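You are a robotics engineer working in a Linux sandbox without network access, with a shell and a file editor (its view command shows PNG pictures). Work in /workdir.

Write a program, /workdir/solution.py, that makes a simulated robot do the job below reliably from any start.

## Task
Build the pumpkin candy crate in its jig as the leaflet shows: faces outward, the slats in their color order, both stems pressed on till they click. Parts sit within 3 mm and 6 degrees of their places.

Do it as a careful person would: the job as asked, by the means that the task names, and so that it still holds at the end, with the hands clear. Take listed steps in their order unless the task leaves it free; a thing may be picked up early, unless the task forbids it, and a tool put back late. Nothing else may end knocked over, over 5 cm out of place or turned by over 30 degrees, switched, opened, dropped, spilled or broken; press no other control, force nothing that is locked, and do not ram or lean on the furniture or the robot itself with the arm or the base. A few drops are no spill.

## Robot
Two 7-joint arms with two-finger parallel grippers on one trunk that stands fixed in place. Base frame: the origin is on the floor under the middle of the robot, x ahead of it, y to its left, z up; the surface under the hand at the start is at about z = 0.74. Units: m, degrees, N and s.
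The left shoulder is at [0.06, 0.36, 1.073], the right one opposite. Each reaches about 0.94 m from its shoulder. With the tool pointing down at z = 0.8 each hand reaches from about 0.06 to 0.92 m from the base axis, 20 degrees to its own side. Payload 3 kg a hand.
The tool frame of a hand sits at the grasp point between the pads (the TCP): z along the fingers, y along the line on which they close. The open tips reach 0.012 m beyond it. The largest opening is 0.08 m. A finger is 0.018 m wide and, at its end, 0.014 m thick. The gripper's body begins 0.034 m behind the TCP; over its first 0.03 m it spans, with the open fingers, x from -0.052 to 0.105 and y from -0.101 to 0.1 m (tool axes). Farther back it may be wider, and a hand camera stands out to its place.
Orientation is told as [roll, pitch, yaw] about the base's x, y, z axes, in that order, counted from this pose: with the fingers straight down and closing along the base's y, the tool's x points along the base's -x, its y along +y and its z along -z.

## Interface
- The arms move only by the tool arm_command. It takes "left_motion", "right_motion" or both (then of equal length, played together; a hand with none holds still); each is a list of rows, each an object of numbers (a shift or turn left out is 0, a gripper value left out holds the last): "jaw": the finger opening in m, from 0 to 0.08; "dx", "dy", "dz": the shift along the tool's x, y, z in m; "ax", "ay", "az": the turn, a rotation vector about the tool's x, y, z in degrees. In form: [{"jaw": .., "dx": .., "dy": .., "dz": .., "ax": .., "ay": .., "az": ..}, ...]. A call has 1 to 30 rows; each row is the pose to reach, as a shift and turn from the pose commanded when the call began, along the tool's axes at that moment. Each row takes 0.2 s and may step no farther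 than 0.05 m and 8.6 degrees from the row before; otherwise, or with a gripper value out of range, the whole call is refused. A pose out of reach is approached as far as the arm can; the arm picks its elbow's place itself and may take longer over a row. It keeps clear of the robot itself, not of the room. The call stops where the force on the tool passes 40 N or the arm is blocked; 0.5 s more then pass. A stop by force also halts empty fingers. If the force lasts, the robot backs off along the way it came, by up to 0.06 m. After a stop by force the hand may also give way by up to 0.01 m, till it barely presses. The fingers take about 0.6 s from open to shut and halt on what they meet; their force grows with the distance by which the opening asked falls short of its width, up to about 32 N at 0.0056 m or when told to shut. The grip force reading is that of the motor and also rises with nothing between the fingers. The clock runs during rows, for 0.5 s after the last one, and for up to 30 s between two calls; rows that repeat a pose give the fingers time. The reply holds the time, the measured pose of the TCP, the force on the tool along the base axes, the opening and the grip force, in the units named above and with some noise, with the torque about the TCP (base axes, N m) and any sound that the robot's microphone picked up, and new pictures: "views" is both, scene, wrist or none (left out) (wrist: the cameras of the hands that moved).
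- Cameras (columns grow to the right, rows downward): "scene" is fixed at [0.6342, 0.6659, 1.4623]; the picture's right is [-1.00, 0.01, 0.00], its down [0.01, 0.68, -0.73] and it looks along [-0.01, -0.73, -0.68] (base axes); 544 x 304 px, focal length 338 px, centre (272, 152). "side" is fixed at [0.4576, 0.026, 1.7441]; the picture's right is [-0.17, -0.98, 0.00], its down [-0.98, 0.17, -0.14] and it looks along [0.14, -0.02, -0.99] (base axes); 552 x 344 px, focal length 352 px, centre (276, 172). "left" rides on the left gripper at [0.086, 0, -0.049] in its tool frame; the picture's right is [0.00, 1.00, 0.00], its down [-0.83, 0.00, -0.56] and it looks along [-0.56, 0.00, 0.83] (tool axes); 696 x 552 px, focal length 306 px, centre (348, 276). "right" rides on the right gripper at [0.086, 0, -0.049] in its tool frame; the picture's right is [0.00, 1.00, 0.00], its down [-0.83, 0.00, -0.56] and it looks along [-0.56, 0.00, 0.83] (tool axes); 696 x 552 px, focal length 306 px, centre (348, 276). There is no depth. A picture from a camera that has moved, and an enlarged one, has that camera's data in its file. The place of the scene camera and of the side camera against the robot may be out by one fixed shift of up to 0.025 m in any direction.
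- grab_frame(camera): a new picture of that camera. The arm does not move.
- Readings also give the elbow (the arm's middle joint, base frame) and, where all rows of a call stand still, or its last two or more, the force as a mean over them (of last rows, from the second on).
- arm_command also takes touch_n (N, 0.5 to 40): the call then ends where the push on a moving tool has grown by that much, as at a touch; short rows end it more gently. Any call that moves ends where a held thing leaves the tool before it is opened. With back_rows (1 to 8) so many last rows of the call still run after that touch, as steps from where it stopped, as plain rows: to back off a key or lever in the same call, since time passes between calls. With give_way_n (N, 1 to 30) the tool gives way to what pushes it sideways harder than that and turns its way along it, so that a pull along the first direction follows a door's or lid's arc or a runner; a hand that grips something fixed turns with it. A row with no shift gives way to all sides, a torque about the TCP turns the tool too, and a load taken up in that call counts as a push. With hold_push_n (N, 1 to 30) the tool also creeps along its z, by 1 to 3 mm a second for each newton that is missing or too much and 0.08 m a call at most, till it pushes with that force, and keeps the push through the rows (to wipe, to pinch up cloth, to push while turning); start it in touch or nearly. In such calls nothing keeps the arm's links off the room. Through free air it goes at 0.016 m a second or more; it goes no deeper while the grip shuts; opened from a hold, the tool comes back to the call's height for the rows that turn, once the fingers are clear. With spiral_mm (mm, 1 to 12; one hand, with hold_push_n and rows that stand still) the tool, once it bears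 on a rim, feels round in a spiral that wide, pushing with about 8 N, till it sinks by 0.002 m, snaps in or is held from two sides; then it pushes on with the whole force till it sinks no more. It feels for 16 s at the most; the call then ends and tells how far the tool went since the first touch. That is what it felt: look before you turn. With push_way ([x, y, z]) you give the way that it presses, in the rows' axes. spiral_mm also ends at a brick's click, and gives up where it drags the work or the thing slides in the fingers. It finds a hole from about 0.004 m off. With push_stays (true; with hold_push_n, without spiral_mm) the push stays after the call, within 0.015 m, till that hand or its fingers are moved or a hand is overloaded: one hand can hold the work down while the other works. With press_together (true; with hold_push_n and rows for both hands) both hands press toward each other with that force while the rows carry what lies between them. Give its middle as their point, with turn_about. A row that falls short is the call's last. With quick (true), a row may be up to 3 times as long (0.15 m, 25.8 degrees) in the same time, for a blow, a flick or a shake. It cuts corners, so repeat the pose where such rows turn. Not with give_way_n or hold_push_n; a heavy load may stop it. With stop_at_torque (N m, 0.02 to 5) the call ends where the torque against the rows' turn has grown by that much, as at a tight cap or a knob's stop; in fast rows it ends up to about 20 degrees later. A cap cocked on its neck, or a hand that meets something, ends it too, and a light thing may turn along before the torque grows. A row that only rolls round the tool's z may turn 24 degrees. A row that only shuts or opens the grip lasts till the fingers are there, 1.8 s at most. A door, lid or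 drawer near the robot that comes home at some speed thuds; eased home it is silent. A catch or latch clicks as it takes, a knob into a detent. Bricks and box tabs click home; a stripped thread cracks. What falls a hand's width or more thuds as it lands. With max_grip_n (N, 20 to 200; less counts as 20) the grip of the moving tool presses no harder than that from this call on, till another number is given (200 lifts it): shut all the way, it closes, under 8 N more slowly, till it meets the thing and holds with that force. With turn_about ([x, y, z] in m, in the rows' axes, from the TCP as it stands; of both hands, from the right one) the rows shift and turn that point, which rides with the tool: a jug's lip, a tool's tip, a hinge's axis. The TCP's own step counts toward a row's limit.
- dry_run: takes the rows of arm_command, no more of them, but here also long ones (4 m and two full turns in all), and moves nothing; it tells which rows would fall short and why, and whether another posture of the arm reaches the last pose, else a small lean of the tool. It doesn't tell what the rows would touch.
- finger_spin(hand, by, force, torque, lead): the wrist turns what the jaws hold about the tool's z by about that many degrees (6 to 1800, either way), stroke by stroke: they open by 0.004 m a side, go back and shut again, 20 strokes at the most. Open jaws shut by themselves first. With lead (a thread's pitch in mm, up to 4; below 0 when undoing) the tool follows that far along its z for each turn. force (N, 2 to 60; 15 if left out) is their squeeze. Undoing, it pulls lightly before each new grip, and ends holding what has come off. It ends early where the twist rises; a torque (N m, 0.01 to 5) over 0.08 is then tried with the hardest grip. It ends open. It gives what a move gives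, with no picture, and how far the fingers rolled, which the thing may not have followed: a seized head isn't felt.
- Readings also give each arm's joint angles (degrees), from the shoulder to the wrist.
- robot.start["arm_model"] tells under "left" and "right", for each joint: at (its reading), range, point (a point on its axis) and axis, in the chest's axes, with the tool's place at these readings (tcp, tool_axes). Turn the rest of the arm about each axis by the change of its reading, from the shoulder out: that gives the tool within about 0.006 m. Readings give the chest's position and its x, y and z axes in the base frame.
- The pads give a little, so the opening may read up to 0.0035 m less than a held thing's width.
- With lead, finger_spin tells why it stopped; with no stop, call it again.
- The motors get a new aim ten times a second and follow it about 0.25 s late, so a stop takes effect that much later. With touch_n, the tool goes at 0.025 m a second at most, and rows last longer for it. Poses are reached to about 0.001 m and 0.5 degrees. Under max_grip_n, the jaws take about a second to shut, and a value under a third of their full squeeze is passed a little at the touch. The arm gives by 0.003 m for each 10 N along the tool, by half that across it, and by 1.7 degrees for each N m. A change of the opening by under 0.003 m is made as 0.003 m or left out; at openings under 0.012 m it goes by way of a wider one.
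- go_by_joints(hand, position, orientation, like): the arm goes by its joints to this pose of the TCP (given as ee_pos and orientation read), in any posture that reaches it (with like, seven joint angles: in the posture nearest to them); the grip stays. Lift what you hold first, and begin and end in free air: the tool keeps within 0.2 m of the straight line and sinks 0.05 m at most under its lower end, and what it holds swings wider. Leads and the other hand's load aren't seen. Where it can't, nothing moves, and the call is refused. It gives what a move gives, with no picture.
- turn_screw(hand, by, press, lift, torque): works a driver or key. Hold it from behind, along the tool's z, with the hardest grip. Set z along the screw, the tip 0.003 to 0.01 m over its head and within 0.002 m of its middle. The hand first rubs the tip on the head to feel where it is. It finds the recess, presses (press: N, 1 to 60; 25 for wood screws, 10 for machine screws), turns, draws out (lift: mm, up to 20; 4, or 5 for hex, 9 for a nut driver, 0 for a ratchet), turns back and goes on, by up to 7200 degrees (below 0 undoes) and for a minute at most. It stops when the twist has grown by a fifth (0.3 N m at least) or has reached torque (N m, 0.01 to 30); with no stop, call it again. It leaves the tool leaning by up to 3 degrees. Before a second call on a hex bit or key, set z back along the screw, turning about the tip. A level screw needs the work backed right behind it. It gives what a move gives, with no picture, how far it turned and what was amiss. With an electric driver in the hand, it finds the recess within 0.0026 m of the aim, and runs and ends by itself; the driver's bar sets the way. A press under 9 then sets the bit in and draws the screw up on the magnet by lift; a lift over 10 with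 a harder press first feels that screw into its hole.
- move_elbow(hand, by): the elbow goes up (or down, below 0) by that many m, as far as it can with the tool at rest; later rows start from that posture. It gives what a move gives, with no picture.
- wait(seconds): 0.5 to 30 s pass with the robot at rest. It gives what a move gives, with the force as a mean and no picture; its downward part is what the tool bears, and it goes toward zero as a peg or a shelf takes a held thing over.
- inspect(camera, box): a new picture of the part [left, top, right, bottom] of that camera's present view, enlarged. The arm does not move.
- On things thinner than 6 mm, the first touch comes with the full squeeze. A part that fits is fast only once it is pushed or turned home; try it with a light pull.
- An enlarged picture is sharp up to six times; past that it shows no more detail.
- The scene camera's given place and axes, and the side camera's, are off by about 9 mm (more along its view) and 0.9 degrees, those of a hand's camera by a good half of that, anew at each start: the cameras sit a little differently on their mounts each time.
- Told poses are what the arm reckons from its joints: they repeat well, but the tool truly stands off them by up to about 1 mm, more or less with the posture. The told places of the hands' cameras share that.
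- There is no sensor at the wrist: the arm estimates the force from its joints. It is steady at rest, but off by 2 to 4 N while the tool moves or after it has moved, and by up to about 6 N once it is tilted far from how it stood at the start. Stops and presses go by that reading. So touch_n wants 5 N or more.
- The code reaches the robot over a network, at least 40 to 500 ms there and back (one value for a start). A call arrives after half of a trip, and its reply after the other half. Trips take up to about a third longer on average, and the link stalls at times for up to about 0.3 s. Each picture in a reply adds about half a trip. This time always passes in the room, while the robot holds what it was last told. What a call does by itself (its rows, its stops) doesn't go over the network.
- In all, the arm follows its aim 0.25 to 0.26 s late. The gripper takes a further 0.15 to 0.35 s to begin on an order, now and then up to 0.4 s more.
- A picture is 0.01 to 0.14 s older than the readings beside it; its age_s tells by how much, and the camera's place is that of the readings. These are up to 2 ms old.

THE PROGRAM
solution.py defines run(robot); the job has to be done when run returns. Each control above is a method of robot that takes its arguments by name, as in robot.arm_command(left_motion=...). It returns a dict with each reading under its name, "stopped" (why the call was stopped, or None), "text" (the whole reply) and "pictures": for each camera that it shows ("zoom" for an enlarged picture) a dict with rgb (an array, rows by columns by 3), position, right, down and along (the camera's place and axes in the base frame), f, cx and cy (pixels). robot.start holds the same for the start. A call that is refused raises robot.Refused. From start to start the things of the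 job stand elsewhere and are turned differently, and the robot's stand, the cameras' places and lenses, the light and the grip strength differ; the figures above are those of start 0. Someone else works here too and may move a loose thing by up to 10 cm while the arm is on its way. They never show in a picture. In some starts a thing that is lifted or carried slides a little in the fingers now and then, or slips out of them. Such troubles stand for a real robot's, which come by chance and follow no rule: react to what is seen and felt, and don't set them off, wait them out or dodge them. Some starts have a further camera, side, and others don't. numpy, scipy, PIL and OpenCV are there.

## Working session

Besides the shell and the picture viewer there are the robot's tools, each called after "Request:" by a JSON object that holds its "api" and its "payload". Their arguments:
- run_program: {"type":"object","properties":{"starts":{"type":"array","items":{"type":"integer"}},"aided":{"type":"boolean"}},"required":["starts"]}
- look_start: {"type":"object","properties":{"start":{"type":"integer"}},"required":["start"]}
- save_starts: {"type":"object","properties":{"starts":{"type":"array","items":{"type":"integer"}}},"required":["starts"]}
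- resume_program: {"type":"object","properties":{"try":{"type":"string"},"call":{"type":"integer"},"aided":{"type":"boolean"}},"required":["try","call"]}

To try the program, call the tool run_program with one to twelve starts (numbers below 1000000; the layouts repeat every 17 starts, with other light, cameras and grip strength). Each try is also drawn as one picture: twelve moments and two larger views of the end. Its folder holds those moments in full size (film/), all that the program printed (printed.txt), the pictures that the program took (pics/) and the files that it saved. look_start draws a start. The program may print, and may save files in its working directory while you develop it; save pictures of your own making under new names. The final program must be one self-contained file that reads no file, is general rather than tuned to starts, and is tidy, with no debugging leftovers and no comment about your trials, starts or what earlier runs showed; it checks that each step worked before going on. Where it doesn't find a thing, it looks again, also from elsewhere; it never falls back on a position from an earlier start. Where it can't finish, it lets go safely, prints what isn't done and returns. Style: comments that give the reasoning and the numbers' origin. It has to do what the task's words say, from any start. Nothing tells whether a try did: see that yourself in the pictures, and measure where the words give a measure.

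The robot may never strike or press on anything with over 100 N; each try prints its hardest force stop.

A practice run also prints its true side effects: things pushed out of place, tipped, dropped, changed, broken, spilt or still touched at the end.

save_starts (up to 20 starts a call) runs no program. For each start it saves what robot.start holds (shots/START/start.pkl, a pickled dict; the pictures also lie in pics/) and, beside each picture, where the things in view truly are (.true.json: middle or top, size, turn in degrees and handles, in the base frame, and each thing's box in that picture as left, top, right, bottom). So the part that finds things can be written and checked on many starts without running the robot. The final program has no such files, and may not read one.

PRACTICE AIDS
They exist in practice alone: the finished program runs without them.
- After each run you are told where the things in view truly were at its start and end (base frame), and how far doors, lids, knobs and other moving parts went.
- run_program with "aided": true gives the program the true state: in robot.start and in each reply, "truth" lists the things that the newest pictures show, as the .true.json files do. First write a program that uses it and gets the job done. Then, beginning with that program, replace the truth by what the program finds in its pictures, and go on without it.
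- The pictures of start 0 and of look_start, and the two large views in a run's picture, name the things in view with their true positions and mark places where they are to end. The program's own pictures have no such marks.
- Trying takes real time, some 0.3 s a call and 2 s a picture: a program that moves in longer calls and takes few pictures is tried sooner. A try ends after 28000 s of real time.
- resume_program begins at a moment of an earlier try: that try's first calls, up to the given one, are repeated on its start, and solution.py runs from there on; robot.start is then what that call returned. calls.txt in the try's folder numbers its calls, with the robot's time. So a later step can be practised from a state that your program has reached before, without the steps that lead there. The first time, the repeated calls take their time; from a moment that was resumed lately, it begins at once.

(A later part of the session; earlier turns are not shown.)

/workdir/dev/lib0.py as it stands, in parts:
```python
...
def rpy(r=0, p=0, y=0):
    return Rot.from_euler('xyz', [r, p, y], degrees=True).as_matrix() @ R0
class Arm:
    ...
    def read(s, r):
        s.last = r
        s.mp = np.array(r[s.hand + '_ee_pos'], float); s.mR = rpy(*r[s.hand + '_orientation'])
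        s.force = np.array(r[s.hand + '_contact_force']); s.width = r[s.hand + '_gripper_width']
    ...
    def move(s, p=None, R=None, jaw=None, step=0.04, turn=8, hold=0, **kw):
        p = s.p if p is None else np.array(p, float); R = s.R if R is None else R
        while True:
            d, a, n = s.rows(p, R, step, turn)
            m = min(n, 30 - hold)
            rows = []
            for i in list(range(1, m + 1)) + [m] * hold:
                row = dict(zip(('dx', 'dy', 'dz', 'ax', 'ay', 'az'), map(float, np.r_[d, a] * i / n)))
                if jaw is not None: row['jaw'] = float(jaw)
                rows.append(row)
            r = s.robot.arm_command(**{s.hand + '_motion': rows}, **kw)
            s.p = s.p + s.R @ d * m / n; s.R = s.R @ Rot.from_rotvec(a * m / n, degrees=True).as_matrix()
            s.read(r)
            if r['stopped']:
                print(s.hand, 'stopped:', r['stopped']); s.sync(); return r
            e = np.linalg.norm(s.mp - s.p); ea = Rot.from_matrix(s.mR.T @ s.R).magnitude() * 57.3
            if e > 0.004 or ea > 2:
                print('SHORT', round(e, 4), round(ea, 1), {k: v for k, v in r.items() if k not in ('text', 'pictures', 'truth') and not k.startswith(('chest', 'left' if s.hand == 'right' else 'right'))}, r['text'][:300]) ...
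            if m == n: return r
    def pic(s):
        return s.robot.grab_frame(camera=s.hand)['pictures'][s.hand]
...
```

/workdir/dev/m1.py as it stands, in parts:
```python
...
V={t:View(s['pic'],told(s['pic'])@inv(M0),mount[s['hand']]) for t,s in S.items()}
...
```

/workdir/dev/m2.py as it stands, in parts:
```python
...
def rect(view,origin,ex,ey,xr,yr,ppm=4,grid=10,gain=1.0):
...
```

Request:
{"api": "run_program", "payload": {"starts": [1,3,4,5,6,7,8,9,10,11,12,18], "aided": true}}

```text
start 1: the program ran to its end; ended at 97 s after 57 calls; force stops 0; side effects: none; picture: runs/006_start1/film.png
truly, at the start (base frame, m): pumpkin end middle [0.766, -0.18, 0.815], turned 90.0 degrees; crate divider middle [0.606, -0.18, 0.794], turned -90.0 degrees; pumpkin end middle [0.766, -0.265, 0.815], turned -90.0 degrees; crate divider middle [0.606, -0.265, 0.794], turned -90.0 degrees; black crate slat middle [0.66, 0.245, 0.765], turned -90.0 degrees; black crate slat middle [0.786, 0.245, 0.765], turned -90.0 degrees; green crate slat middle [0.576, 0.245, 0.765], turned -90.0 degrees; green crate slat middle [0.702, 0.245, 0.765], turned -90.0 degrees; purple crate slat middle [0.618, 0.245, 0.765], turned -90.0 degrees; purple crate slat middle [0.744, 0.245, 0.765], turned -90.0 degrees; dowel handle middle [0.595, 0.01, 0.765], turned -90.0 degrees; pumpkin stem middle [0.596, 0.132, 0.772], turned -90.0 degrees; pumpkin stem middle [0.919, -0.128, 0.751], turned -172.0 degrees; crate assembly board middle [0.701, 0.01, 0.753], turned -90.0 degrees; crate floor middle [0.751, 0.01, 0.759], turned -90.0 degrees; pumpkin lid middle [0.786, -0.415, 0.777], turned -90.0 degrees
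truly, at the end (base frame, m): pumpkin end middle [0.766, -0.18, 0.815], turned 90.0 degrees; crate divider middle [0.606, -0.18, 0.794], turned -90.0 degrees; pumpkin end middle [0.766, -0.265, 0.815], turned -90.0 degrees; crate divider middle [0.606, -0.265, 0.794], turned -90.0 degrees; black crate slat middle [0.66, 0.245, 0.765], turned -90.0 degrees; black crate slat middle [0.786, 0.245, 0.765], turned -90.0 degrees; green crate slat middle [0.576, 0.245, 0.765], turned -90.0 degrees; green crate slat middle [0.707, 0.011, 0.772], turned -88.0 degrees; purple crate slat middle [0.618, 0.245, 0.765], turned -90.0 degrees; purple crate slat middle [0.744, 0.245, 0.765], turned -90.0 degrees; dowel handle middle [0.595, 0.01, 0.765], turned -90.0 degrees; pumpkin stem middle [0.596, 0.132, 0.772], turned -90.0 degrees; pumpkin stem middle [0.919, -0.128, 0.751], turned -172.0 degrees; crate floor middle [0.751, 0.01, 0.759], turned -90.0 degrees; folded orange t-shirt middle [0.706, 0.496, 0.771], turned -89.0 degrees; folded orange t-shirt middle [0.716, 0.5, 0.75], turned -91.0 degrees
0.576 [([-0.0, 0.0, -7.0], -90.0, 0)] 0.0052
0.618 [([0.0, 1.0, -7.0], -90.0, 0)] 0.0052
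0.66 [([-0.0, 0.0, -8.0], -90.0, 0)] 0.0052
0.702 [([0.0, 0.0, -7.0], -90.0, 0), (2, ('OUT', 72.5, [0.7003, 0.0102, 0.8318], ([7.0, 1.0, -60.0], -88.0, 89)))] 0.0
0.744 [([0.0, 1.0, -6.0], -90.0, 0)] 0.0054

start 3: the program ran to its end; ended at 100 s after 60 calls; force stops 0; side effects: none; picture: runs/006_start3/film.png
truly, at the start (base frame, m): pumpkin end middle [0.766, -0.18, 0.815], turned 90.0 degrees; crate divider middle [0.606, -0.18, 0.794], turned -90.0 degrees; pumpkin end middle [0.766, -0.265, 0.815], turned -90.0 degrees; crate divider middle [0.606, -0.265, 0.794], turned -90.0 degrees; black crate slat middle [0.66, 0.245, 0.765], turned -90.0 degrees; black crate slat middle [0.786, 0.245, 0.765], turned -90.0 degrees; green crate slat middle [0.576, 0.245, 0.765], turned -90.0 degrees; green crate slat middle [0.702, 0.245, 0.765], turned -90.0 degrees; purple crate slat middle [0.618, 0.245, 0.765], turned -90.0 degrees; purple crate slat middle [0.744, 0.245, 0.765], turned -90.0 degrees; dowel handle middle [0.595, 0.01, 0.765], turned -90.0 degrees; pumpkin stem middle [0.66, -0.048, 0.76], turned 100.0 degrees; pumpkin stem middle [0.596, -0.112, 0.772], turned -90.0 degrees; pumpkin lid middle [0.786, -0.415, 0.777], turned -90.0 degrees; crate assembly board middle [0.701, 0.01, 0.753], turned -90.0 degrees; crate floor middle [0.751, 0.01, 0.759], turned -90.0 degrees
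truly, at the end (base frame, m): pumpkin end middle [0.766, -0.18, 0.815], turned 90.0 degrees; crate divider middle [0.606, -0.18, 0.794], turned -90.0 degrees; pumpkin end middle [0.766, -0.265, 0.815], turned -90.0 degrees; crate divider middle [0.606, -0.265, 0.794], turned -90.0 degrees; black crate slat middle [0.66, 0.246, 0.765], turned -90.0 degrees; black crate slat middle [0.786, 0.245, 0.765], turned -90.0 degrees; green crate slat middle [0.575, 0.246, 0.765], turned -90.0 degrees; green crate slat middle [0.702, 0.245, 0.765], turned -90.0 degrees; purple crate slat middle [0.618, 0.245, 0.765], turned -90.0 degrees; purple crate slat middle [0.744, 0.245, 0.765], turned -90.0 degrees; dowel handle middle [0.595, 0.01, 0.765], turned -90.0 degrees; pumpkin stem middle [0.661, -0.047, 0.76], turned 80.0 degrees; pumpkin stem middle [0.596, -0.112, 0.772], turned -90.0 degrees; crate floor middle [0.751, 0.01, 0.759], turned -90.0 degrees; folded orange t-shirt middle [0.706, 0.496, 0.771], turned -89.0 degrees; folded orange t-shirt middle [0.716, 0.5, 0.75], turned -91.0 degrees
0.576 [([-1.0, 1.0, -7.0], -90.0, 0)] 0.0055
0.618 [([-0.0, 0.0, -8.0], -90.0, 0)] 0.0053
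0.66 [([-1.0, 1.0, -7.0], -90.0, 0)] 0.0055
0.702 [([-0.0, -0.0, -7.0], -90.0, 0)] 0.0055
0.744 [([-1.0, 1.0, -7.0], -90.0, 0)] 0.0055

start 4: the program ran to its end; ended at 107 s after 60 calls; force stops 0; side effects: none; picture: runs/006_start4/film.png
truly, at the start (base frame, m): pumpkin end middle [0.766, -0.13, 0.815], turned 90.0 degrees; crate divider middle [0.606, -0.13, 0.794], turned -90.0 degrees; pumpkin end middle [0.766, -0.215, 0.815], turned -90.0 degrees; crate divider middle [0.606, -0.215, 0.794], turned -90.0 degrees; black crate slat middle [0.66, 0.295, 0.765], turned -90.0 degrees; black crate slat middle [0.786, 0.295, 0.765], turned -90.0 degrees; green crate slat middle [0.576, 0.295, 0.765], turned -90.0 degrees; green crate slat middle [0.702, 0.295, 0.765], turned -90.0 degrees; purple crate slat middle [0.618, 0.295, 0.765], turned -90.0 degrees; purple crate slat middle [0.744, 0.295, 0.765], turned -90.0 degrees; dowel handle middle [0.595, 0.06, 0.765], turned -90.0 degrees; pumpkin stem middle [0.563, 0.182, 0.76], turned 170.0 degrees; pumpkin stem middle [0.757, -0.081, 0.76], turned 3.0 degrees; crate floor middle [0.751, 0.06, 0.759], turned -90.0 degrees; crate assembly board middle [0.701, 0.06, 0.753], turned -90.0 degrees; pumpkin lid middle [0.786, -0.365, 0.777], turned -90.0 degrees
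truly, at the end (base frame, m): pumpkin end middle [0.766, -0.13, 0.815], turned 90.0 degrees; crate divider middle [0.606, -0.13, 0.794], turned -90.0 degrees; pumpkin end middle [0.766, -0.215, 0.815], turned -90.0 degrees; crate divider middle [0.606, -0.215, 0.794], turned -90.0 degrees; black crate slat middle [0.66, 0.295, 0.765], turned -90.0 degrees; black crate slat middle [0.786, 0.295, 0.765], turned -90.0 degrees; green crate slat middle [0.576, 0.294, 0.765], turned -90.0 degrees; green crate slat middle [0.702, 0.295, 0.765], turned -90.0 degrees; purple crate slat middle [0.618, 0.295, 0.765], turned -90.0 degrees; purple crate slat middle [0.744, 0.295, 0.765], turned -90.0 degrees; dowel handle middle [0.595, 0.06, 0.765], turned -90.0 degrees; pumpkin stem middle [0.563, 0.182, 0.76], turned 169.0 degrees; pumpkin stem middle [0.757, -0.081, 0.76], turned 4.0 degrees; crate floor middle [0.751, 0.06, 0.759], turned -90.0 degrees; folded orange t-shirt middle [0.706, 0.545, 0.771], turned -89.0 degrees; folded orange t-shirt middle [0.716, 0.549, 0.75], turned -91.0 degrees
0.576 [([-0.0, -1.0, -7.0], -90.0, 0)] 0.0054
0.618 [([0.0, -1.0, -7.0], -90.0, 0)] 0.0054
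0.66 [([-0.0, 0.0, -7.0], -90.0, 0)] 0.0054
0.702 [([0.0, -0.0, -7.0], -90.0, 0)] 0.0054
0.744 [([0.0, -0.0, -7.0], -90.0, 0)] 0.0054

start 5: the program ran to its end; ended at 96 s after 60 calls; force stops 0; side effects: none; picture: runs/006_start5/film.png
truly, at the start (base frame, m): pumpkin end middle [0.766, -0.28, 0.815], turned 90.0 degrees; crate divider middle [0.606, -0.28, 0.794], turned -90.0 degrees; pumpkin end middle [0.766, -0.365, 0.815], turned -90.0 degrees; crate divider middle [0.606, -0.365, 0.794], turned -90.0 degrees; black crate slat middle [0.66, 0.145, 0.765], turned -90.0 degrees; black crate slat middle [0.786, 0.145, 0.765], turned -90.0 degrees; green crate slat middle [0.576, 0.145, 0.765], turned -90.0 degrees; green crate slat middle [0.702, 0.145, 0.765], turned -90.0 degrees; purple crate slat middle [0.618, 0.145, 0.765], turned -90.0 degrees; purple crate slat middle [0.744, 0.145, 0.765], turned -90.0 degrees; dowel handle middle [0.595, -0.09, 0.765], turned -90.0 degrees; pumpkin stem middle [0.596, 0.032, 0.772], turned -90.0 degrees; pumpkin stem middle [0.681, -0.225, 0.76], turned 19.0 degrees; crate assembly board middle [0.701, -0.09, 0.753], turned -90.0 degrees; crate floor middle [0.751, -0.09, 0.759], turned -90.0 degrees; folded orange t-shirt middle [0.706, 0.396, 0.771], turned -89.0 degrees
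truly, at the end (base frame, m): pumpkin end middle [0.766, -0.28, 0.815], turned 90.0 degrees; crate divider middle [0.606, -0.28, 0.794], turned -90.0 degrees; pumpkin end middle [0.766, -0.365, 0.815], turned -90.0 degrees; crate divider middle [0.606, -0.365, 0.794], turned -90.0 degrees; black crate slat middle [0.659, 0.145, 0.765], turned -90.0 degrees; black crate slat middle [0.786, 0.145, 0.765], turned -90.0 degrees; green crate slat middle [0.576, 0.145, 0.765], turned -90.0 degrees; green crate slat middle [0.701, 0.145, 0.765], turned -90.0 degrees; purple crate slat middle [0.618, 0.145, 0.765], turned -90.0 degrees; purple crate slat middle [0.744, 0.145, 0.765], turned -90.0 degrees; dowel handle middle [0.595, -0.09, 0.765], turned -90.0 degrees; pumpkin stem middle [0.596, 0.032, 0.772], turned -90.0 degrees; pumpkin stem middle [0.681, -0.225, 0.76], turned 19.0 degrees; crate floor middle [0.751, -0.09, 0.759], turned -90.0 degrees; folded orange t-shirt middle [0.706, 0.396, 0.771], turned -89.0 degrees; folded orange t-shirt middle [0.716, 0.4, 0.75], turned -91.0 degrees
0.576 [([-0.0, 1.0, -7.0], -90.0, 0)] 0.0055
0.618 [([-1.0, 1.0, -7.0], -90.0, 0)] 0.0055
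0.66 [([-1.0, 1.0, -6.0], -90.0, 0)] 0.0055
0.702 [([-1.0, 1.0, -6.0], -90.0, 0)] 0.0055
0.744 [([-0.0, 1.0, -7.0], -90.0, 0)] 0.0055

start 6: the program ran to its end; ended at 98 s after 60 calls; force stops 0; side effects: none; picture: runs/006_start6/film.png
truly, at the start (base frame, m): pumpkin end middle [0.766, -0.13, 0.815], turned 90.0 degrees; crate divider middle [0.606, -0.13, 0.794], turned -90.0 degrees; pumpkin end middle [0.766, -0.215, 0.815], turned -90.0 degrees; crate divider middle [0.606, -0.215, 0.794], turned -90.0 degrees; black crate slat middle [0.66, 0.295, 0.765], turned -90.0 degrees; black crate slat middle [0.786, 0.295, 0.765], turned -90.0 degrees; green crate slat middle [0.576, 0.295, 0.765], turned -90.0 degrees; green crate slat middle [0.702, 0.295, 0.765], turned -90.0 degrees; purple crate slat middle [0.618, 0.295, 0.765], turned -90.0 degrees; purple crate slat middle [0.744, 0.295, 0.765], turned -90.0 degrees; dowel handle middle [0.595, 0.06, 0.765], turned -90.0 degrees; pumpkin stem middle [0.596, 0.182, 0.772], turned -90.0 degrees; pumpkin stem middle [0.733, -0.286, 0.751], turned -87.0 degrees; crate floor middle [0.751, 0.06, 0.759], turned -90.0 degrees; crate assembly board middle [0.701, 0.06, 0.753], turned -90.0 degrees; pumpkin lid middle [0.786, -0.365, 0.777], turned -90.0 degrees
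truly, at the end (base frame, m): pumpkin end middle [0.766, -0.13, 0.815], turned 90.0 degrees; crate divider middle [0.606, -0.13, 0.794], turned -90.0 degrees; pumpkin end middle [0.766, -0.215, 0.815], turned -90.0 degrees; crate divider middle [0.606, -0.215, 0.794], turned -90.0 degrees; black crate slat middle [0.66, 0.295, 0.765], turned -90.0 degrees; black crate slat middle [0.786, 0.295, 0.765], turned -90.0 degrees; green crate slat middle [0.576, 0.295, 0.765], turned -90.0 degrees; green crate slat middle [0.702, 0.296, 0.765], turned -90.0 degrees; purple crate slat middle [0.618, 0.296, 0.765], turned -90.0 degrees; purple crate slat middle [0.744, 0.296, 0.765], turned -90.0 degrees; dowel handle middle [0.595, 0.06, 0.765], turned -90.0 degrees; pumpkin stem middle [0.596, 0.182, 0.772], turned -90.0 degrees; pumpkin stem middle [0.733, -0.286, 0.751], turned -87.0 degrees; crate floor middle [0.751, 0.06, 0.759], turned -90.0 degrees; folded orange t-shirt middle [0.706, 0.546, 0.771], turned -89.0 degrees; folded orange t-shirt middle [0.716, 0.55, 0.75], turned -91.0 degrees
0.576 [([-1.0, 1.0, -8.0], -90.0, 0)] 0.0053
0.618 [([-1.0, 0.0, -7.0], -90.0, 0), (2, ([0.0, 1.0, -8.0], -90.0, 0))] 0.0053
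0.66 [([0.0, 1.0, -8.0], -90.0, 0)] 0.0053
0.702 [([-1.0, 1.0, -8.0], -90.0, 0)] 0.0053
0.744 [([-0.0, 1.0, -8.0], -90.0, 0)] 0.0053

start 7: the program ran to its end; ended at 120 s after 60 calls; force stops 0; side effects: none; picture: runs/006_start7/film.png
truly, at the start (base frame, m): pumpkin end middle [0.766, -0.28, 0.815], turned 90.0 degrees; crate divider middle [0.606, -0.28, 0.794], turned -90.0 degrees; pumpkin end middle [0.766, -0.365, 0.815], turned -90.0 degrees; crate divider middle [0.606, -0.365, 0.794], turned -90.0 degrees; black crate slat middle [0.66, 0.145, 0.765], turned -90.0 degrees; black crate slat middle [0.786, 0.145, 0.765], turned -90.0 degrees; green crate slat middle [0.576, 0.145, 0.765], turned -90.0 degrees; green crate slat middle [0.702, 0.145, 0.765], turned -90.0 degrees; purple crate slat middle [0.618, 0.145, 0.765], turned -90.0 degrees; purple crate slat middle [0.744, 0.145, 0.765], turned -90.0 degrees; dowel handle middle [0.595, -0.09, 0.765], turned -90.0 degrees; pumpkin stem middle [0.596, 0.032, 0.772], turned -90.0 degrees; pumpkin stem middle [0.519, -0.316, 0.751], turned 176.0 degrees; crate floor middle [0.751, -0.09, 0.759], turned -90.0 degrees; folded orange t-shirt middle [0.706, 0.395, 0.771], turned -89.0 degrees; crate assembly board middle [0.701, -0.09, 0.753], turned -90.0 degrees
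truly, at the end (base frame, m): pumpkin end middle [0.766, -0.28, 0.815], turned 90.0 degrees; crate divider middle [0.606, -0.28, 0.794], turned -90.0 degrees; pumpkin end middle [0.766, -0.365, 0.815], turned -90.0 degrees; crate divider middle [0.606, -0.365, 0.794], turned -90.0 degrees; black crate slat middle [0.659, 0.144, 0.765], turned -90.0 degrees; black crate slat middle [0.786, 0.145, 0.765], turned -90.0 degrees; green crate slat middle [0.576, 0.145, 0.765], turned -90.0 degrees; green crate slat middle [0.702, 0.145, 0.765], turned -90.0 degrees; purple crate slat middle [0.618, 0.146, 0.765], turned -90.0 degrees; purple crate slat middle [0.744, 0.146, 0.765], turned -90.0 degrees; dowel handle middle [0.595, -0.09, 0.765], turned -90.0 degrees; pumpkin stem middle [0.596, 0.032, 0.772], turned -90.0 degrees; pumpkin stem middle [0.519, -0.316, 0.751], turned 176.0 degrees; crate floor middle [0.751, -0.09, 0.759], turned -90.0 degrees; folded orange t-shirt middle [0.706, 0.395, 0.771], turned -89.0 degrees; folded orange t-shirt middle [0.716, 0.399, 0.75], turned -91.0 degrees
0.576 [([-0.0, -0.0, -7.0], -90.0, 0)] 0.0053
0.618 [([-1.0, 1.0, -7.0], -90.0, 0)] 0.0053
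0.66 [([0.0, -0.0, -7.0], -90.0, 0)] 0.0053
0.702 [([-1.0, -0.0, -8.0], -90.0, 0)] 0.0053
0.744 [([-0.0, 1.0, -7.0], -90.0, 0)] 0.0053

start 8: the program ran to its end; ended at 103 s after 60 calls; force stops 0; side effects: none; picture: runs/006_start8/film.png
truly, at the start (base frame, m): pumpkin end middle [0.766, -0.28, 0.815], turned 90.0 degrees; crate divider middle [0.606, -0.28, 0.794], turned -90.0 degrees; pumpkin end middle [0.766, -0.365, 0.815], turned -90.0 degrees; crate divider middle [0.606, -0.365, 0.794], turned -90.0 degrees; black crate slat middle [0.66, 0.145, 0.765], turned -90.0 degrees; black crate slat middle [0.786, 0.145, 0.765], turned -90.0 degrees; green crate slat middle [0.576, 0.145, 0.765], turned -90.0 degrees; green crate slat middle [0.702, 0.145, 0.765], turned -90.0 degrees; purple crate slat middle [0.618, 0.145, 0.765], turned -90.0 degrees; purple crate slat middle [0.744, 0.145, 0.765], turned -90.0 degrees; dowel handle middle [0.595, -0.09, 0.765], turned -90.0 degrees; pumpkin stem middle [0.596, 0.032, 0.772], turned -90.0 degrees; pumpkin stem middle [0.568, -0.166, 0.76], turned 113.0 degrees; pumpkin lid middle [0.786, -0.515, 0.777], turned -90.0 degrees; crate floor middle [0.751, -0.09, 0.759], turned -90.0 degrees; crate assembly board middle [0.701, -0.09, 0.753], turned -90.0 degrees
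truly, at the end (base frame, m): pumpkin end middle [0.766, -0.28, 0.815], turned 90.0 degrees; crate divider middle [0.606, -0.28, 0.794], turned -90.0 degrees; pumpkin end middle [0.766, -0.365, 0.815], turned -90.0 degrees; crate divider middle [0.606, -0.365, 0.794], turned -90.0 degrees; black crate slat middle [0.66, 0.146, 0.765], turned -90.0 degrees; black crate slat middle [0.786, 0.145, 0.765], turned -90.0 degrees; green crate slat middle [0.576, 0.146, 0.765], turned -90.0 degrees; green crate slat middle [0.702, 0.145, 0.765], turned -90.0 degrees; purple crate slat middle [0.618, 0.145, 0.765], turned -90.0 degrees; purple crate slat middle [0.744, 0.145, 0.765], turned -90.0 degrees; dowel handle middle [0.595, -0.09, 0.765], turned -90.0 degrees; pumpkin stem middle [0.596, 0.032, 0.772], turned -90.0 degrees; pumpkin stem middle [0.568, -0.166, 0.76], turned 113.0 degrees; crate floor middle [0.751, -0.09, 0.759], turned -90.0 degrees; folded orange t-shirt middle [0.706, 0.396, 0.771], turned -89.0 degrees; folded orange t-shirt middle [0.716, 0.4, 0.75], turned -91.0 degrees
0.576 [([0.0, 1.0, -7.0], -90.0, 0)] 0.0054
0.618 [([-0.0, -0.0, -7.0], -90.0, 0)] 0.0054
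0.66 [([0.0, 1.0, -6.0], -90.0, 0)] 0.0054
0.702 [([0.0, -0.0, -6.0], -90.0, 0)] 0.0054
0.744 [([0.0, 0.0, -7.0], -90.0, 0)] 0.0054

start 9: the program ran to its end; ended at 87 s after 56 calls; force stops 0; side effects: none; picture: runs/006_start9/film.png
truly, at the start (base frame, m): pumpkin end middle [0.766, -0.13, 0.815], turned 90.0 degrees; crate divider middle [0.606, -0.13, 0.794], turned -90.0 degrees; pumpkin end middle [0.766, -0.215, 0.815], turned -90.0 degrees; crate divider middle [0.606, -0.215, 0.794], turned -90.0 degrees; black crate slat middle [0.66, 0.295, 0.765], turned -90.0 degrees; black crate slat middle [0.786, 0.295, 0.765], turned -90.0 degrees; green crate slat middle [0.576, 0.295, 0.765], turned -90.0 degrees; green crate slat middle [0.702, 0.295, 0.765], turned -90.0 degrees; purple crate slat middle [0.618, 0.295, 0.765], turned -90.0 degrees; purple crate slat middle [0.744, 0.295, 0.765], turned -90.0 degrees; dowel handle middle [0.595, 0.06, 0.765], turned -90.0 degrees; pumpkin stem middle [0.596, 0.182, 0.772], turned -90.0 degrees; pumpkin stem middle [0.645, -0.055, 0.76], turned 164.0 degrees; crate floor middle [0.751, 0.06, 0.759], turned -90.0 degrees; crate assembly board middle [0.701, 0.06, 0.753], turned -90.0 degrees; pumpkin lid middle [0.786, -0.365, 0.777], turned -90.0 degrees
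truly, at the end (base frame, m): pumpkin end middle [0.766, -0.13, 0.815], turned 90.0 degrees; crate divider middle [0.606, -0.13, 0.794], turned -90.0 degrees; pumpkin end middle [0.766, -0.215, 0.815], turned -90.0 degrees; crate divider middle [0.606, -0.215, 0.794], turned -90.0 degrees; black crate slat middle [0.66, 0.295, 0.765], turned -90.0 degrees; black crate slat middle [0.786, 0.295, 0.765], turned -90.0 degrees; green crate slat middle [0.576, 0.295, 0.765], turned -90.0 degrees; green crate slat middle [0.702, 0.295, 0.765], turned -90.0 degrees; purple crate slat middle [0.619, 0.236, 0.764], turned -71.0 degrees; purple crate slat middle [0.744, 0.295, 0.765], turned -90.0 degrees; dowel handle middle [0.595, 0.06, 0.765], turned -90.0 degrees; pumpkin stem middle [0.596, 0.182, 0.772], turned -90.0 degrees; pumpkin stem middle [0.645, -0.055, 0.76], turned 163.0 degrees; crate floor middle [0.751, 0.06, 0.759], turned -90.0 degrees; folded orange t-shirt middle [0.706, 0.546, 0.771], turned -89.0 degrees; folded orange t-shirt middle [0.716, 0.55, 0.75], turned -91.0 degrees
0.576 [([1.0, 0.0, -7.0], -90.0, 0)] 0.0051
0.618 [([0.0, 1.0, -7.0], -90.0, 0), (1, ('OUT', 28.1, [0.6485, 0.2075, 0.9147], ([-13.0, 37.0, -141.0], -90.0, 2)))] 0.0
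0.66 [([0.0, 0.0, -7.0], -90.0, 0)] 0.0051
0.702 [([-0.0, 1.0, -7.0], -90.0, 0)] 0.0051
0.744 [([0.0, 1.0, -7.0], -90.0, 0), (4, ([0.0, 0.0, -9.0], -90.0, 0))] 0.0051

start 10: the program ran to its end; ended at 123 s after 60 calls; force stops 0; side effects: none; picture: runs/006_start10/film.png
truly, at the start (base frame, m): pumpkin end middle [0.766, -0.23, 0.815], turned 90.0 degrees; crate divider middle [0.606, -0.23, 0.794], turned -90.0 degrees; pumpkin end middle [0.766, -0.315, 0.815], turned -90.0 degrees; crate divider middle [0.606, -0.315, 0.794], turned -90.0 degrees; black crate slat middle [0.66, 0.195, 0.765], turned -90.0 degrees; black crate slat middle [0.786, 0.195, 0.765], turned -90.0 degrees; green crate slat middle [0.576, 0.195, 0.765], turned -90.0 degrees; green crate slat middle [0.702, 0.195, 0.765], turned -90.0 degrees; purple crate slat middle [0.618, 0.195, 0.765], turned -90.0 degrees; purple crate slat middle [0.744, 0.195, 0.765], turned -90.0 degrees; dowel handle middle [0.595, -0.04, 0.765], turned -90.0 degrees; pumpkin stem middle [0.596, 0.082, 0.772], turned -90.0 degrees; pumpkin stem middle [0.638, -0.181, 0.76], turned -18.0 degrees; crate floor middle [0.751, -0.04, 0.759], turned -90.0 degrees; folded orange t-shirt middle [0.706, 0.446, 0.771], turned -89.0 degrees; crate assembly board middle [0.701, -0.04, 0.753], turned -90.0 degrees
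truly, at the end (base frame, m): pumpkin end middle [0.766, -0.23, 0.815], turned 90.0 degrees; crate divider middle [0.606, -0.23, 0.794], turned -90.0 degrees; pumpkin end middle [0.766, -0.315, 0.815], turned -90.0 degrees; crate divider middle [0.606, -0.315, 0.794], turned -90.0 degrees; black crate slat middle [0.66, 0.196, 0.765], turned -90.0 degrees; black crate slat middle [0.786, 0.195, 0.765], turned -90.0 degrees; green crate slat middle [0.576, 0.195, 0.765], turned -90.0 degrees; green crate slat middle [0.702, 0.196, 0.765], turned -90.0 degrees; purple crate slat middle [0.618, 0.196, 0.765], turned -90.0 degrees; purple crate slat middle [0.744, 0.195, 0.765], turned -90.0 degrees; dowel handle middle [0.595, -0.04, 0.765], turned -90.0 degrees; pumpkin stem middle [0.596, 0.082, 0.772], turned -90.0 degrees; pumpkin stem middle [0.638, -0.181, 0.76], turned -18.0 degrees; crate floor middle [0.751, -0.04, 0.759], turned -90.0 degrees; folded orange t-shirt middle [0.706, 0.446, 0.771], turned -89.0 degrees; folded orange t-shirt middle [0.716, 0.45, 0.75], turned -91.0 degrees
0.576 [([0.0, 0.0, -7.0], -90.0, 0)] 0.0053
0.618 [([-0.0, 1.0, -7.0], -90.0, 0)] 0.0053
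0.66 [([-0.0, 1.0, -7.0], -90.0, 0)] 0.0053
0.702 [([-1.0, 1.0, -8.0], -90.0, 0)] 0.0053
0.744 [([-0.0, 0.0, -7.0], -90.0, 0)] 0.0053

start 11: the program ran to its end; ended at 104 s after 60 calls; force stops 0; side effects: none; picture: runs/006_start11/film.png
truly, at the start (base frame, m): pumpkin end middle [0.766, -0.23, 0.815], turned 90.0 degrees; crate divider middle [0.606, -0.23, 0.794], turned -90.0 degrees; pumpkin end middle [0.766, -0.315, 0.815], turned -90.0 degrees; crate divider middle [0.606, -0.315, 0.794], turned -90.0 degrees; black crate slat middle [0.66, 0.195, 0.765], turned -90.0 degrees; black crate slat middle [0.786, 0.195, 0.765], turned -90.0 degrees; green crate slat middle [0.576, 0.195, 0.765], turned -90.0 degrees; green crate slat middle [0.702, 0.195, 0.765], turned -90.0 degrees; purple crate slat middle [0.618, 0.195, 0.765], turned -90.0 degrees; purple crate slat middle [0.744, 0.195, 0.765], turned -90.0 degrees; dowel handle middle [0.595, -0.04, 0.765], turned -90.0 degrees; pumpkin stem middle [0.572, 0.07, 0.76], turned 34.0 degrees; pumpkin stem middle [0.848, -0.177, 0.76], turned 32.0 degrees; folded orange t-shirt middle [0.706, 0.445, 0.771], turned -89.0 degrees; crate assembly board middle [0.701, -0.04, 0.753], turned -90.0 degrees; folded orange t-shirt middle [0.716, 0.449, 0.75], turned -91.0 degrees
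truly, at the end (base frame, m): pumpkin end middle [0.766, -0.23, 0.815], turned 90.0 degrees; crate divider middle [0.606, -0.23, 0.794], turned -90.0 degrees; pumpkin end middle [0.766, -0.315, 0.815], turned -90.0 degrees; crate divider middle [0.606, -0.315, 0.794], turned -90.0 degrees; black crate slat middle [0.66, 0.195, 0.765], turned -90.0 degrees; black crate slat middle [0.786, 0.195, 0.765], turned -90.0 degrees; green crate slat middle [0.576, 0.195, 0.765], turned -90.0 degrees; green crate slat middle [0.702, 0.195, 0.765], turned -90.0 degrees; purple crate slat middle [0.618, 0.195, 0.765], turned -90.0 degrees; purple crate slat middle [0.744, 0.195, 0.765], turned -90.0 degrees; dowel handle middle [0.595, -0.04, 0.765], turned -90.0 degrees; pumpkin stem middle [0.572, 0.07, 0.76], turned 35.0 degrees; pumpkin stem middle [0.848, -0.177, 0.76], turned 33.0 degrees; crate floor middle [0.751, -0.04, 0.759], turned -90.0 degrees; folded orange t-shirt middle [0.706, 0.445, 0.771], turned -89.0 degrees; folded orange t-shirt middle [0.716, 0.449, 0.75], turned -91.0 degrees
0.576 [([0.0, 0.0, -7.0], -90.0, 0)] 0.0054
0.618 [([0.0, -1.0, -7.0], -90.0, 0)] 0.0054
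0.66 [([-0.0, -1.0, -7.0], -90.0, 0), (3, ([1.0, -0.0, -9.0], -90.0, 0))] 0.0054
0.702 [([0.0, -0.0, -7.0], -90.0, 0)] 0.0054
0.744 [([-0.0, -0.0, -7.0], -90.0, 0)] 0.0054

start 12: the program ran to its end; ended at 98 s after 60 calls; force stops 0; side effects: none; picture: runs/006_start12/film.png
truly, at the start (base frame, m): pumpkin end middle [0.766, -0.28, 0.815], turned 90.0 degrees; crate divider middle [0.606, -0.28, 0.794], turned -90.0 degrees; pumpkin end middle [0.766, -0.365, 0.815], turned -90.0 degrees; crate divider middle [0.606, -0.365, 0.794], turned -90.0 degrees; black crate slat middle [0.66, 0.145, 0.765], turned -90.0 degrees; black crate slat middle [0.786, 0.145, 0.765], turned -90.0 degrees; green crate slat middle [0.576, 0.145, 0.765], turned -90.0 degrees; green crate slat middle [0.702, 0.145, 0.765], turned -90.0 degrees; purple crate slat middle [0.618, 0.145, 0.765], turned -90.0 degrees; purple crate slat middle [0.744, 0.145, 0.765], turned -90.0 degrees; dowel handle middle [0.595, -0.09, 0.765], turned -90.0 degrees; pumpkin stem middle [0.596, 0.032, 0.772], turned -90.0 degrees; pumpkin stem middle [0.55, -0.217, 0.76], turned -116.0 degrees; crate floor middle [0.751, -0.09, 0.759], turned -90.0 degrees; pumpkin lid middle [0.786, -0.515, 0.777], turned -90.0 degrees; folded orange t-shirt middle [0.706, 0.396, 0.771], turned -89.0 degrees
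truly, at the end (base frame, m): pumpkin end middle [0.766, -0.28, 0.815], turned 90.0 degrees; crate divider middle [0.606, -0.28, 0.794], turned -90.0 degrees; pumpkin end middle [0.766, -0.365, 0.815], turned -90.0 degrees; crate divider middle [0.606, -0.365, 0.794], turned -90.0 degrees; black crate slat middle [0.66, 0.144, 0.765], turned -90.0 degrees; black crate slat middle [0.786, 0.145, 0.765], turned -90.0 degrees; green crate slat middle [0.576, 0.145, 0.765], turned -90.0 degrees; green crate slat middle [0.702, 0.145, 0.765], turned -90.0 degrees; purple crate slat middle [0.618, 0.146, 0.765], turned -90.0 degrees; purple crate slat middle [0.744, 0.145, 0.765], turned -90.0 degrees; dowel handle middle [0.595, -0.09, 0.765], turned -90.0 degrees; pumpkin stem middle [0.596, 0.032, 0.772], turned -90.0 degrees; pumpkin stem middle [0.549, -0.217, 0.76], turned -120.0 degrees; crate floor middle [0.751, -0.09, 0.759], turned -90.0 degrees; folded orange t-shirt middle [0.706, 0.396, 0.771], turned -89.0 degrees; folded orange t-shirt middle [0.716, 0.4, 0.75], turned -91.0 degrees
0.576 [([-0.0, 0.0, -7.0], -90.0, 0)] 0.0055
0.618 [([0.0, 0.0, -7.0], -90.0, 0)] 0.0055
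0.66 [([0.0, -0.0, -6.0], -90.0, 0)] 0.0055
0.702 [([0.0, 0.0, -7.0], -90.0, 0)] 0.0055
0.744 [([0.0, 0.0, -6.0], -90.0, 0)] 0.0055

start 18: the program ran to its end; ended at 97 s after 60 calls; force stops 0; side effects: none; picture: runs/006_start18/film.png
truly, at the start (base frame, m): pumpkin end middle [0.766, -0.18, 0.815], turned 90.0 degrees; crate divider middle [0.606, -0.18, 0.794], turned -90.0 degrees; pumpkin end middle [0.766, -0.265, 0.815], turned -90.0 degrees; crate divider middle [0.606, -0.265, 0.794], turned -90.0 degrees; black crate slat middle [0.66, 0.245, 0.765], turned -90.0 degrees; black crate slat middle [0.786, 0.245, 0.765], turned -90.0 degrees; green crate slat middle [0.576, 0.245, 0.765], turned -90.0 degrees; green crate slat middle [0.702, 0.245, 0.765], turned -90.0 degrees; purple crate slat middle [0.618, 0.245, 0.765], turned -90.0 degrees; purple crate slat middle [0.744, 0.245, 0.765], turned -90.0 degrees; dowel handle middle [0.595, 0.01, 0.765], turned -90.0 degrees; pumpkin stem middle [0.596, 0.132, 0.772], turned -90.0 degrees; pumpkin stem middle [0.919, -0.128, 0.751], turned -172.0 degrees; pumpkin lid middle [0.786, -0.415, 0.777], turned -90.0 degrees; crate floor middle [0.751, 0.01, 0.759], turned -90.0 degrees; crate assembly board middle [0.701, 0.01, 0.753], turned -90.0 degrees
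truly, at the end (base frame, m): pumpkin end middle [0.766, -0.18, 0.815], turned 90.0 degrees; crate divider middle [0.606, -0.18, 0.794], turned -90.0 degrees; pumpkin end middle [0.766, -0.265, 0.815], turned -90.0 degrees; crate divider middle [0.606, -0.265, 0.794], turned -90.0 degrees; black crate slat middle [0.66, 0.245, 0.765], turned -90.0 degrees; black crate slat middle [0.786, 0.245, 0.765], turned -90.0 degrees; green crate slat middle [0.576, 0.245, 0.765], turned -90.0 degrees; green crate slat middle [0.702, 0.246, 0.765], turned -90.0 degrees; purple crate slat middle [0.618, 0.245, 0.765], turned -90.0 degrees; purple crate slat middle [0.744, 0.246, 0.765], turned -90.0 degrees; dowel handle middle [0.595, 0.01, 0.765], turned -90.0 degrees; pumpkin stem middle [0.596, 0.132, 0.772], turned -90.0 degrees; pumpkin stem middle [0.919, -0.128, 0.751], turned -172.0 degrees; crate floor middle [0.751, 0.01, 0.759], turned -90.0 degrees; folded orange t-shirt middle [0.706, 0.496, 0.771], turned -89.0 degrees; folded orange t-shirt middle [0.716, 0.5, 0.75], turned -91.0 degrees
0.576 [([-0.0, 0.0, -7.0], -90.0, 0)] 0.0053
0.618 [([-0.0, 0.0, -7.0], -90.0, 0)] 0.0053
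0.66 [([0.0, 1.0, -7.0], -90.0, 0)] 0.0053
0.702 [([0.0, 1.0, -7.0], -90.0, 0)] 0.0053
0.744 [([-0.0, 1.0, -6.0], -90.0, 0)] 0.0053
```

```bash
cd /workdir
cat > dev/m4.py <<'E'
import sys; sys.path.insert(0,'dev')
from m2 import *
# right TCP at (0.6,-0.1,1.0); grip_a: yaw 0 (tool x = -X); grip_b: yaw 90
a=rect(V['grip_a_z'],[.6003,-.0998,1.0002],[-1,0,0],[0,0,1],(-70,125),(-20,190),ppm=3.5,grid=10,gain=1.3)
b=rect(V['grip_b_z'],[.6,-.0994,.9999],[-1,0,0],[0,0,1],(-115,85),(-20,190),ppm=3.5,grid=10,gain=1.3)
Image.fromarray(np.hstack([a,b])).save('/tmp/a.png')
E
python3 dev/m4.py
```

```text
(no output)
```

View /tmp/a.png

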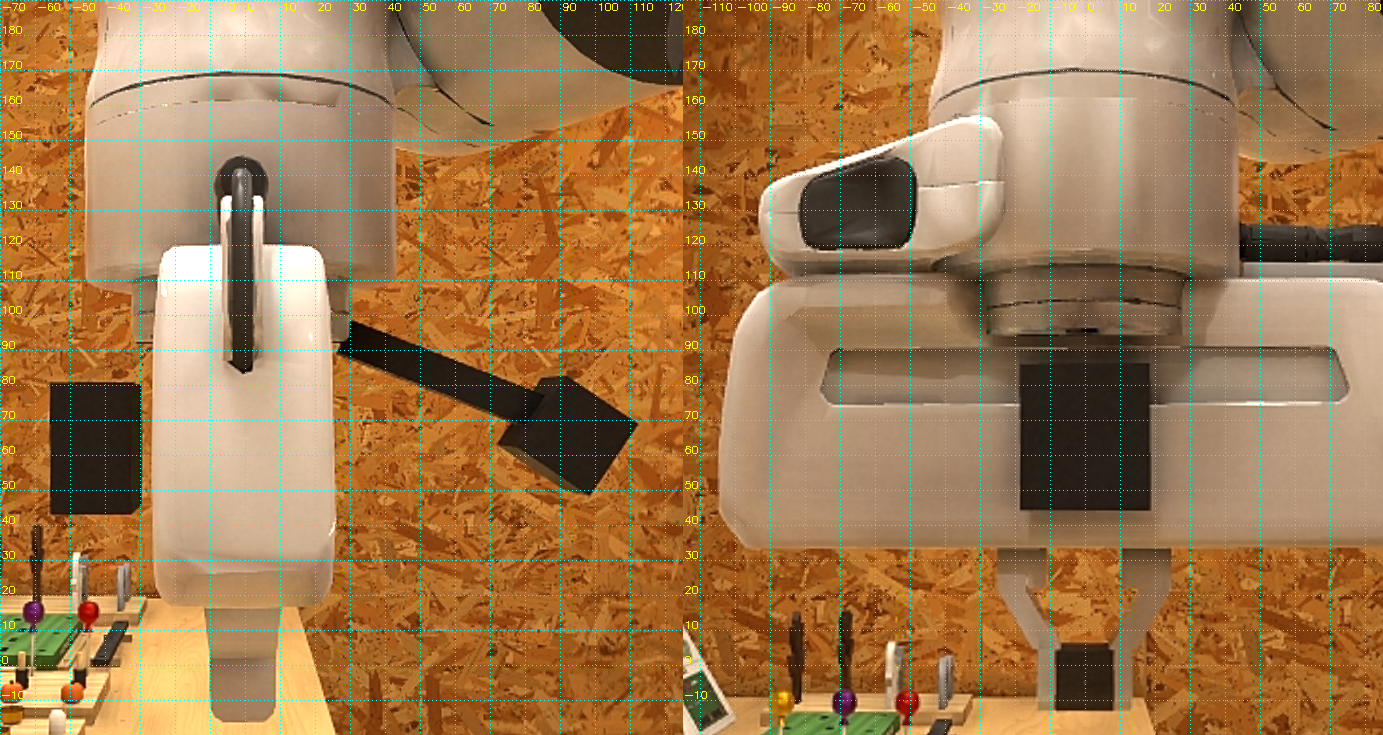

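```bash
cd /workdir
cat dev/lib0.py | sed 's/if e > 0.004 or ea > 2:/if e > 0.02 or ea > 3:/' > solution.py; cat >> solution.py <<'E'
def things(robot, name, r=None):
    r = r or robot.grab_frame(camera='side')
    return [(t['centre'], t['yaw'], t['tilt']) for t in r['truth'] if name in t['name']]
def err(a): return np.r_[(a.mp-a.p)*1e3,Rot.from_matrix(a.mR@a.R.T).as_rotvec(degrees=True)].round(1).tolist()
def extra(a): return {k:v for k,v in a.last.items() if k not in ('text','truth','pictures','clock') and not k.startswith(('left','right','chest')) and v}
def run(robot):
    L, Rr = Arm(robot, 'left'), Arm(robot, 'right')
    y0=[t['centre'][1] for t in robot.start['truth'] if 'dowel' in t['name']][0]
    L.move([0.5,0.45,1.05])
    a=Rr; R=rpy(0,-20,0); ys,yt=-.19,.082
    a.move([0.766,y0+ys,0.93],R,jaw=0.045); print('big',err(a))
    for i in range(3):
        a.move(views='wrist'); pic=a.last['pictures']['right']; print(' hold',err(a),(a.mR.T@(pic['position']-a.mp)*1e3).round(1),(a.mR.T@pic['along']).round(4))
    for i in range(2):
        a.read(robot.wait(seconds=1)); print(' wait',err(a))
    for d in ([.001,0,0],[0,.001,0],[0,0,-.003],[-.001,-.001,0],[0,0,-.003],[.0005,0,0],[0,0,-.01]):
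        a.move(a.p+d); e=err(a); a.read(robot.wait(seconds=1)); print(' small',d,e,err(a))
    for d in ([0,0,-.005],[0,0,-.005],[0,0,-.005]):
        a.move(a.p+d,step=.001); e=err(a); a.read(robot.wait(seconds=1)); print(' slow',d,e,err(a))
    a.move([0.766,y0+ys,0.856],hold=2); a.move(jaw=0,hold=2)
    for p in ([0.766,y0+ys,0.885],[0.751,y0+yt,0.885],[0.751,y0+yt,0.876]): a.move(p,step=0.02,hold=2)
    a.move([0.751,y0+yt,0.85],step=.005,touch_n=8); print('end',a.mp,err(a),a.force)
    a.move(jaw=0.045,hold=2); a.move(a.p+[0,0,0.07]); a.move([0.5,-0.45,1.05],rpy())
    e=things(robot,'pumpkin end')[0][0]; print(e)
    a=L; R=rpy(0,0,0)
    a.move([.596,y0+.122,.85],R,jaw=.035); a.move([.596,y0+.122,.782],hold=2); a.move(jaw=0,hold=2); print('stem',a.mp,a.width)
    a.move([.596,y0+.122,.93]); a.move([e[0],e[1]+.0045,.93],hold=2); a.move([e[0],e[1]+.0045,.913],hold=3,views='wrist')
    print(a.mp,things(robot,'stem',a.last))
    for i in range(11):
        a.move(a.p-[0,0,.002],hold=2); print(round(a.p[2],4),a.mp,a.last['left_mean force'],a.width,[t for t in things(robot,'stem',a.last) if t[0][2]>.8],extra(a))
        if a.last['stopped'] or a.force[2]>30: break
    a.move(a.p+[0,0,.006]); a.move(jaw=.035,hold=2); a.move(a.p+[0,0,.05],views='wrist'); print(things(robot,'pumpkin',a.last))
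E
```

```text
(no output)
```

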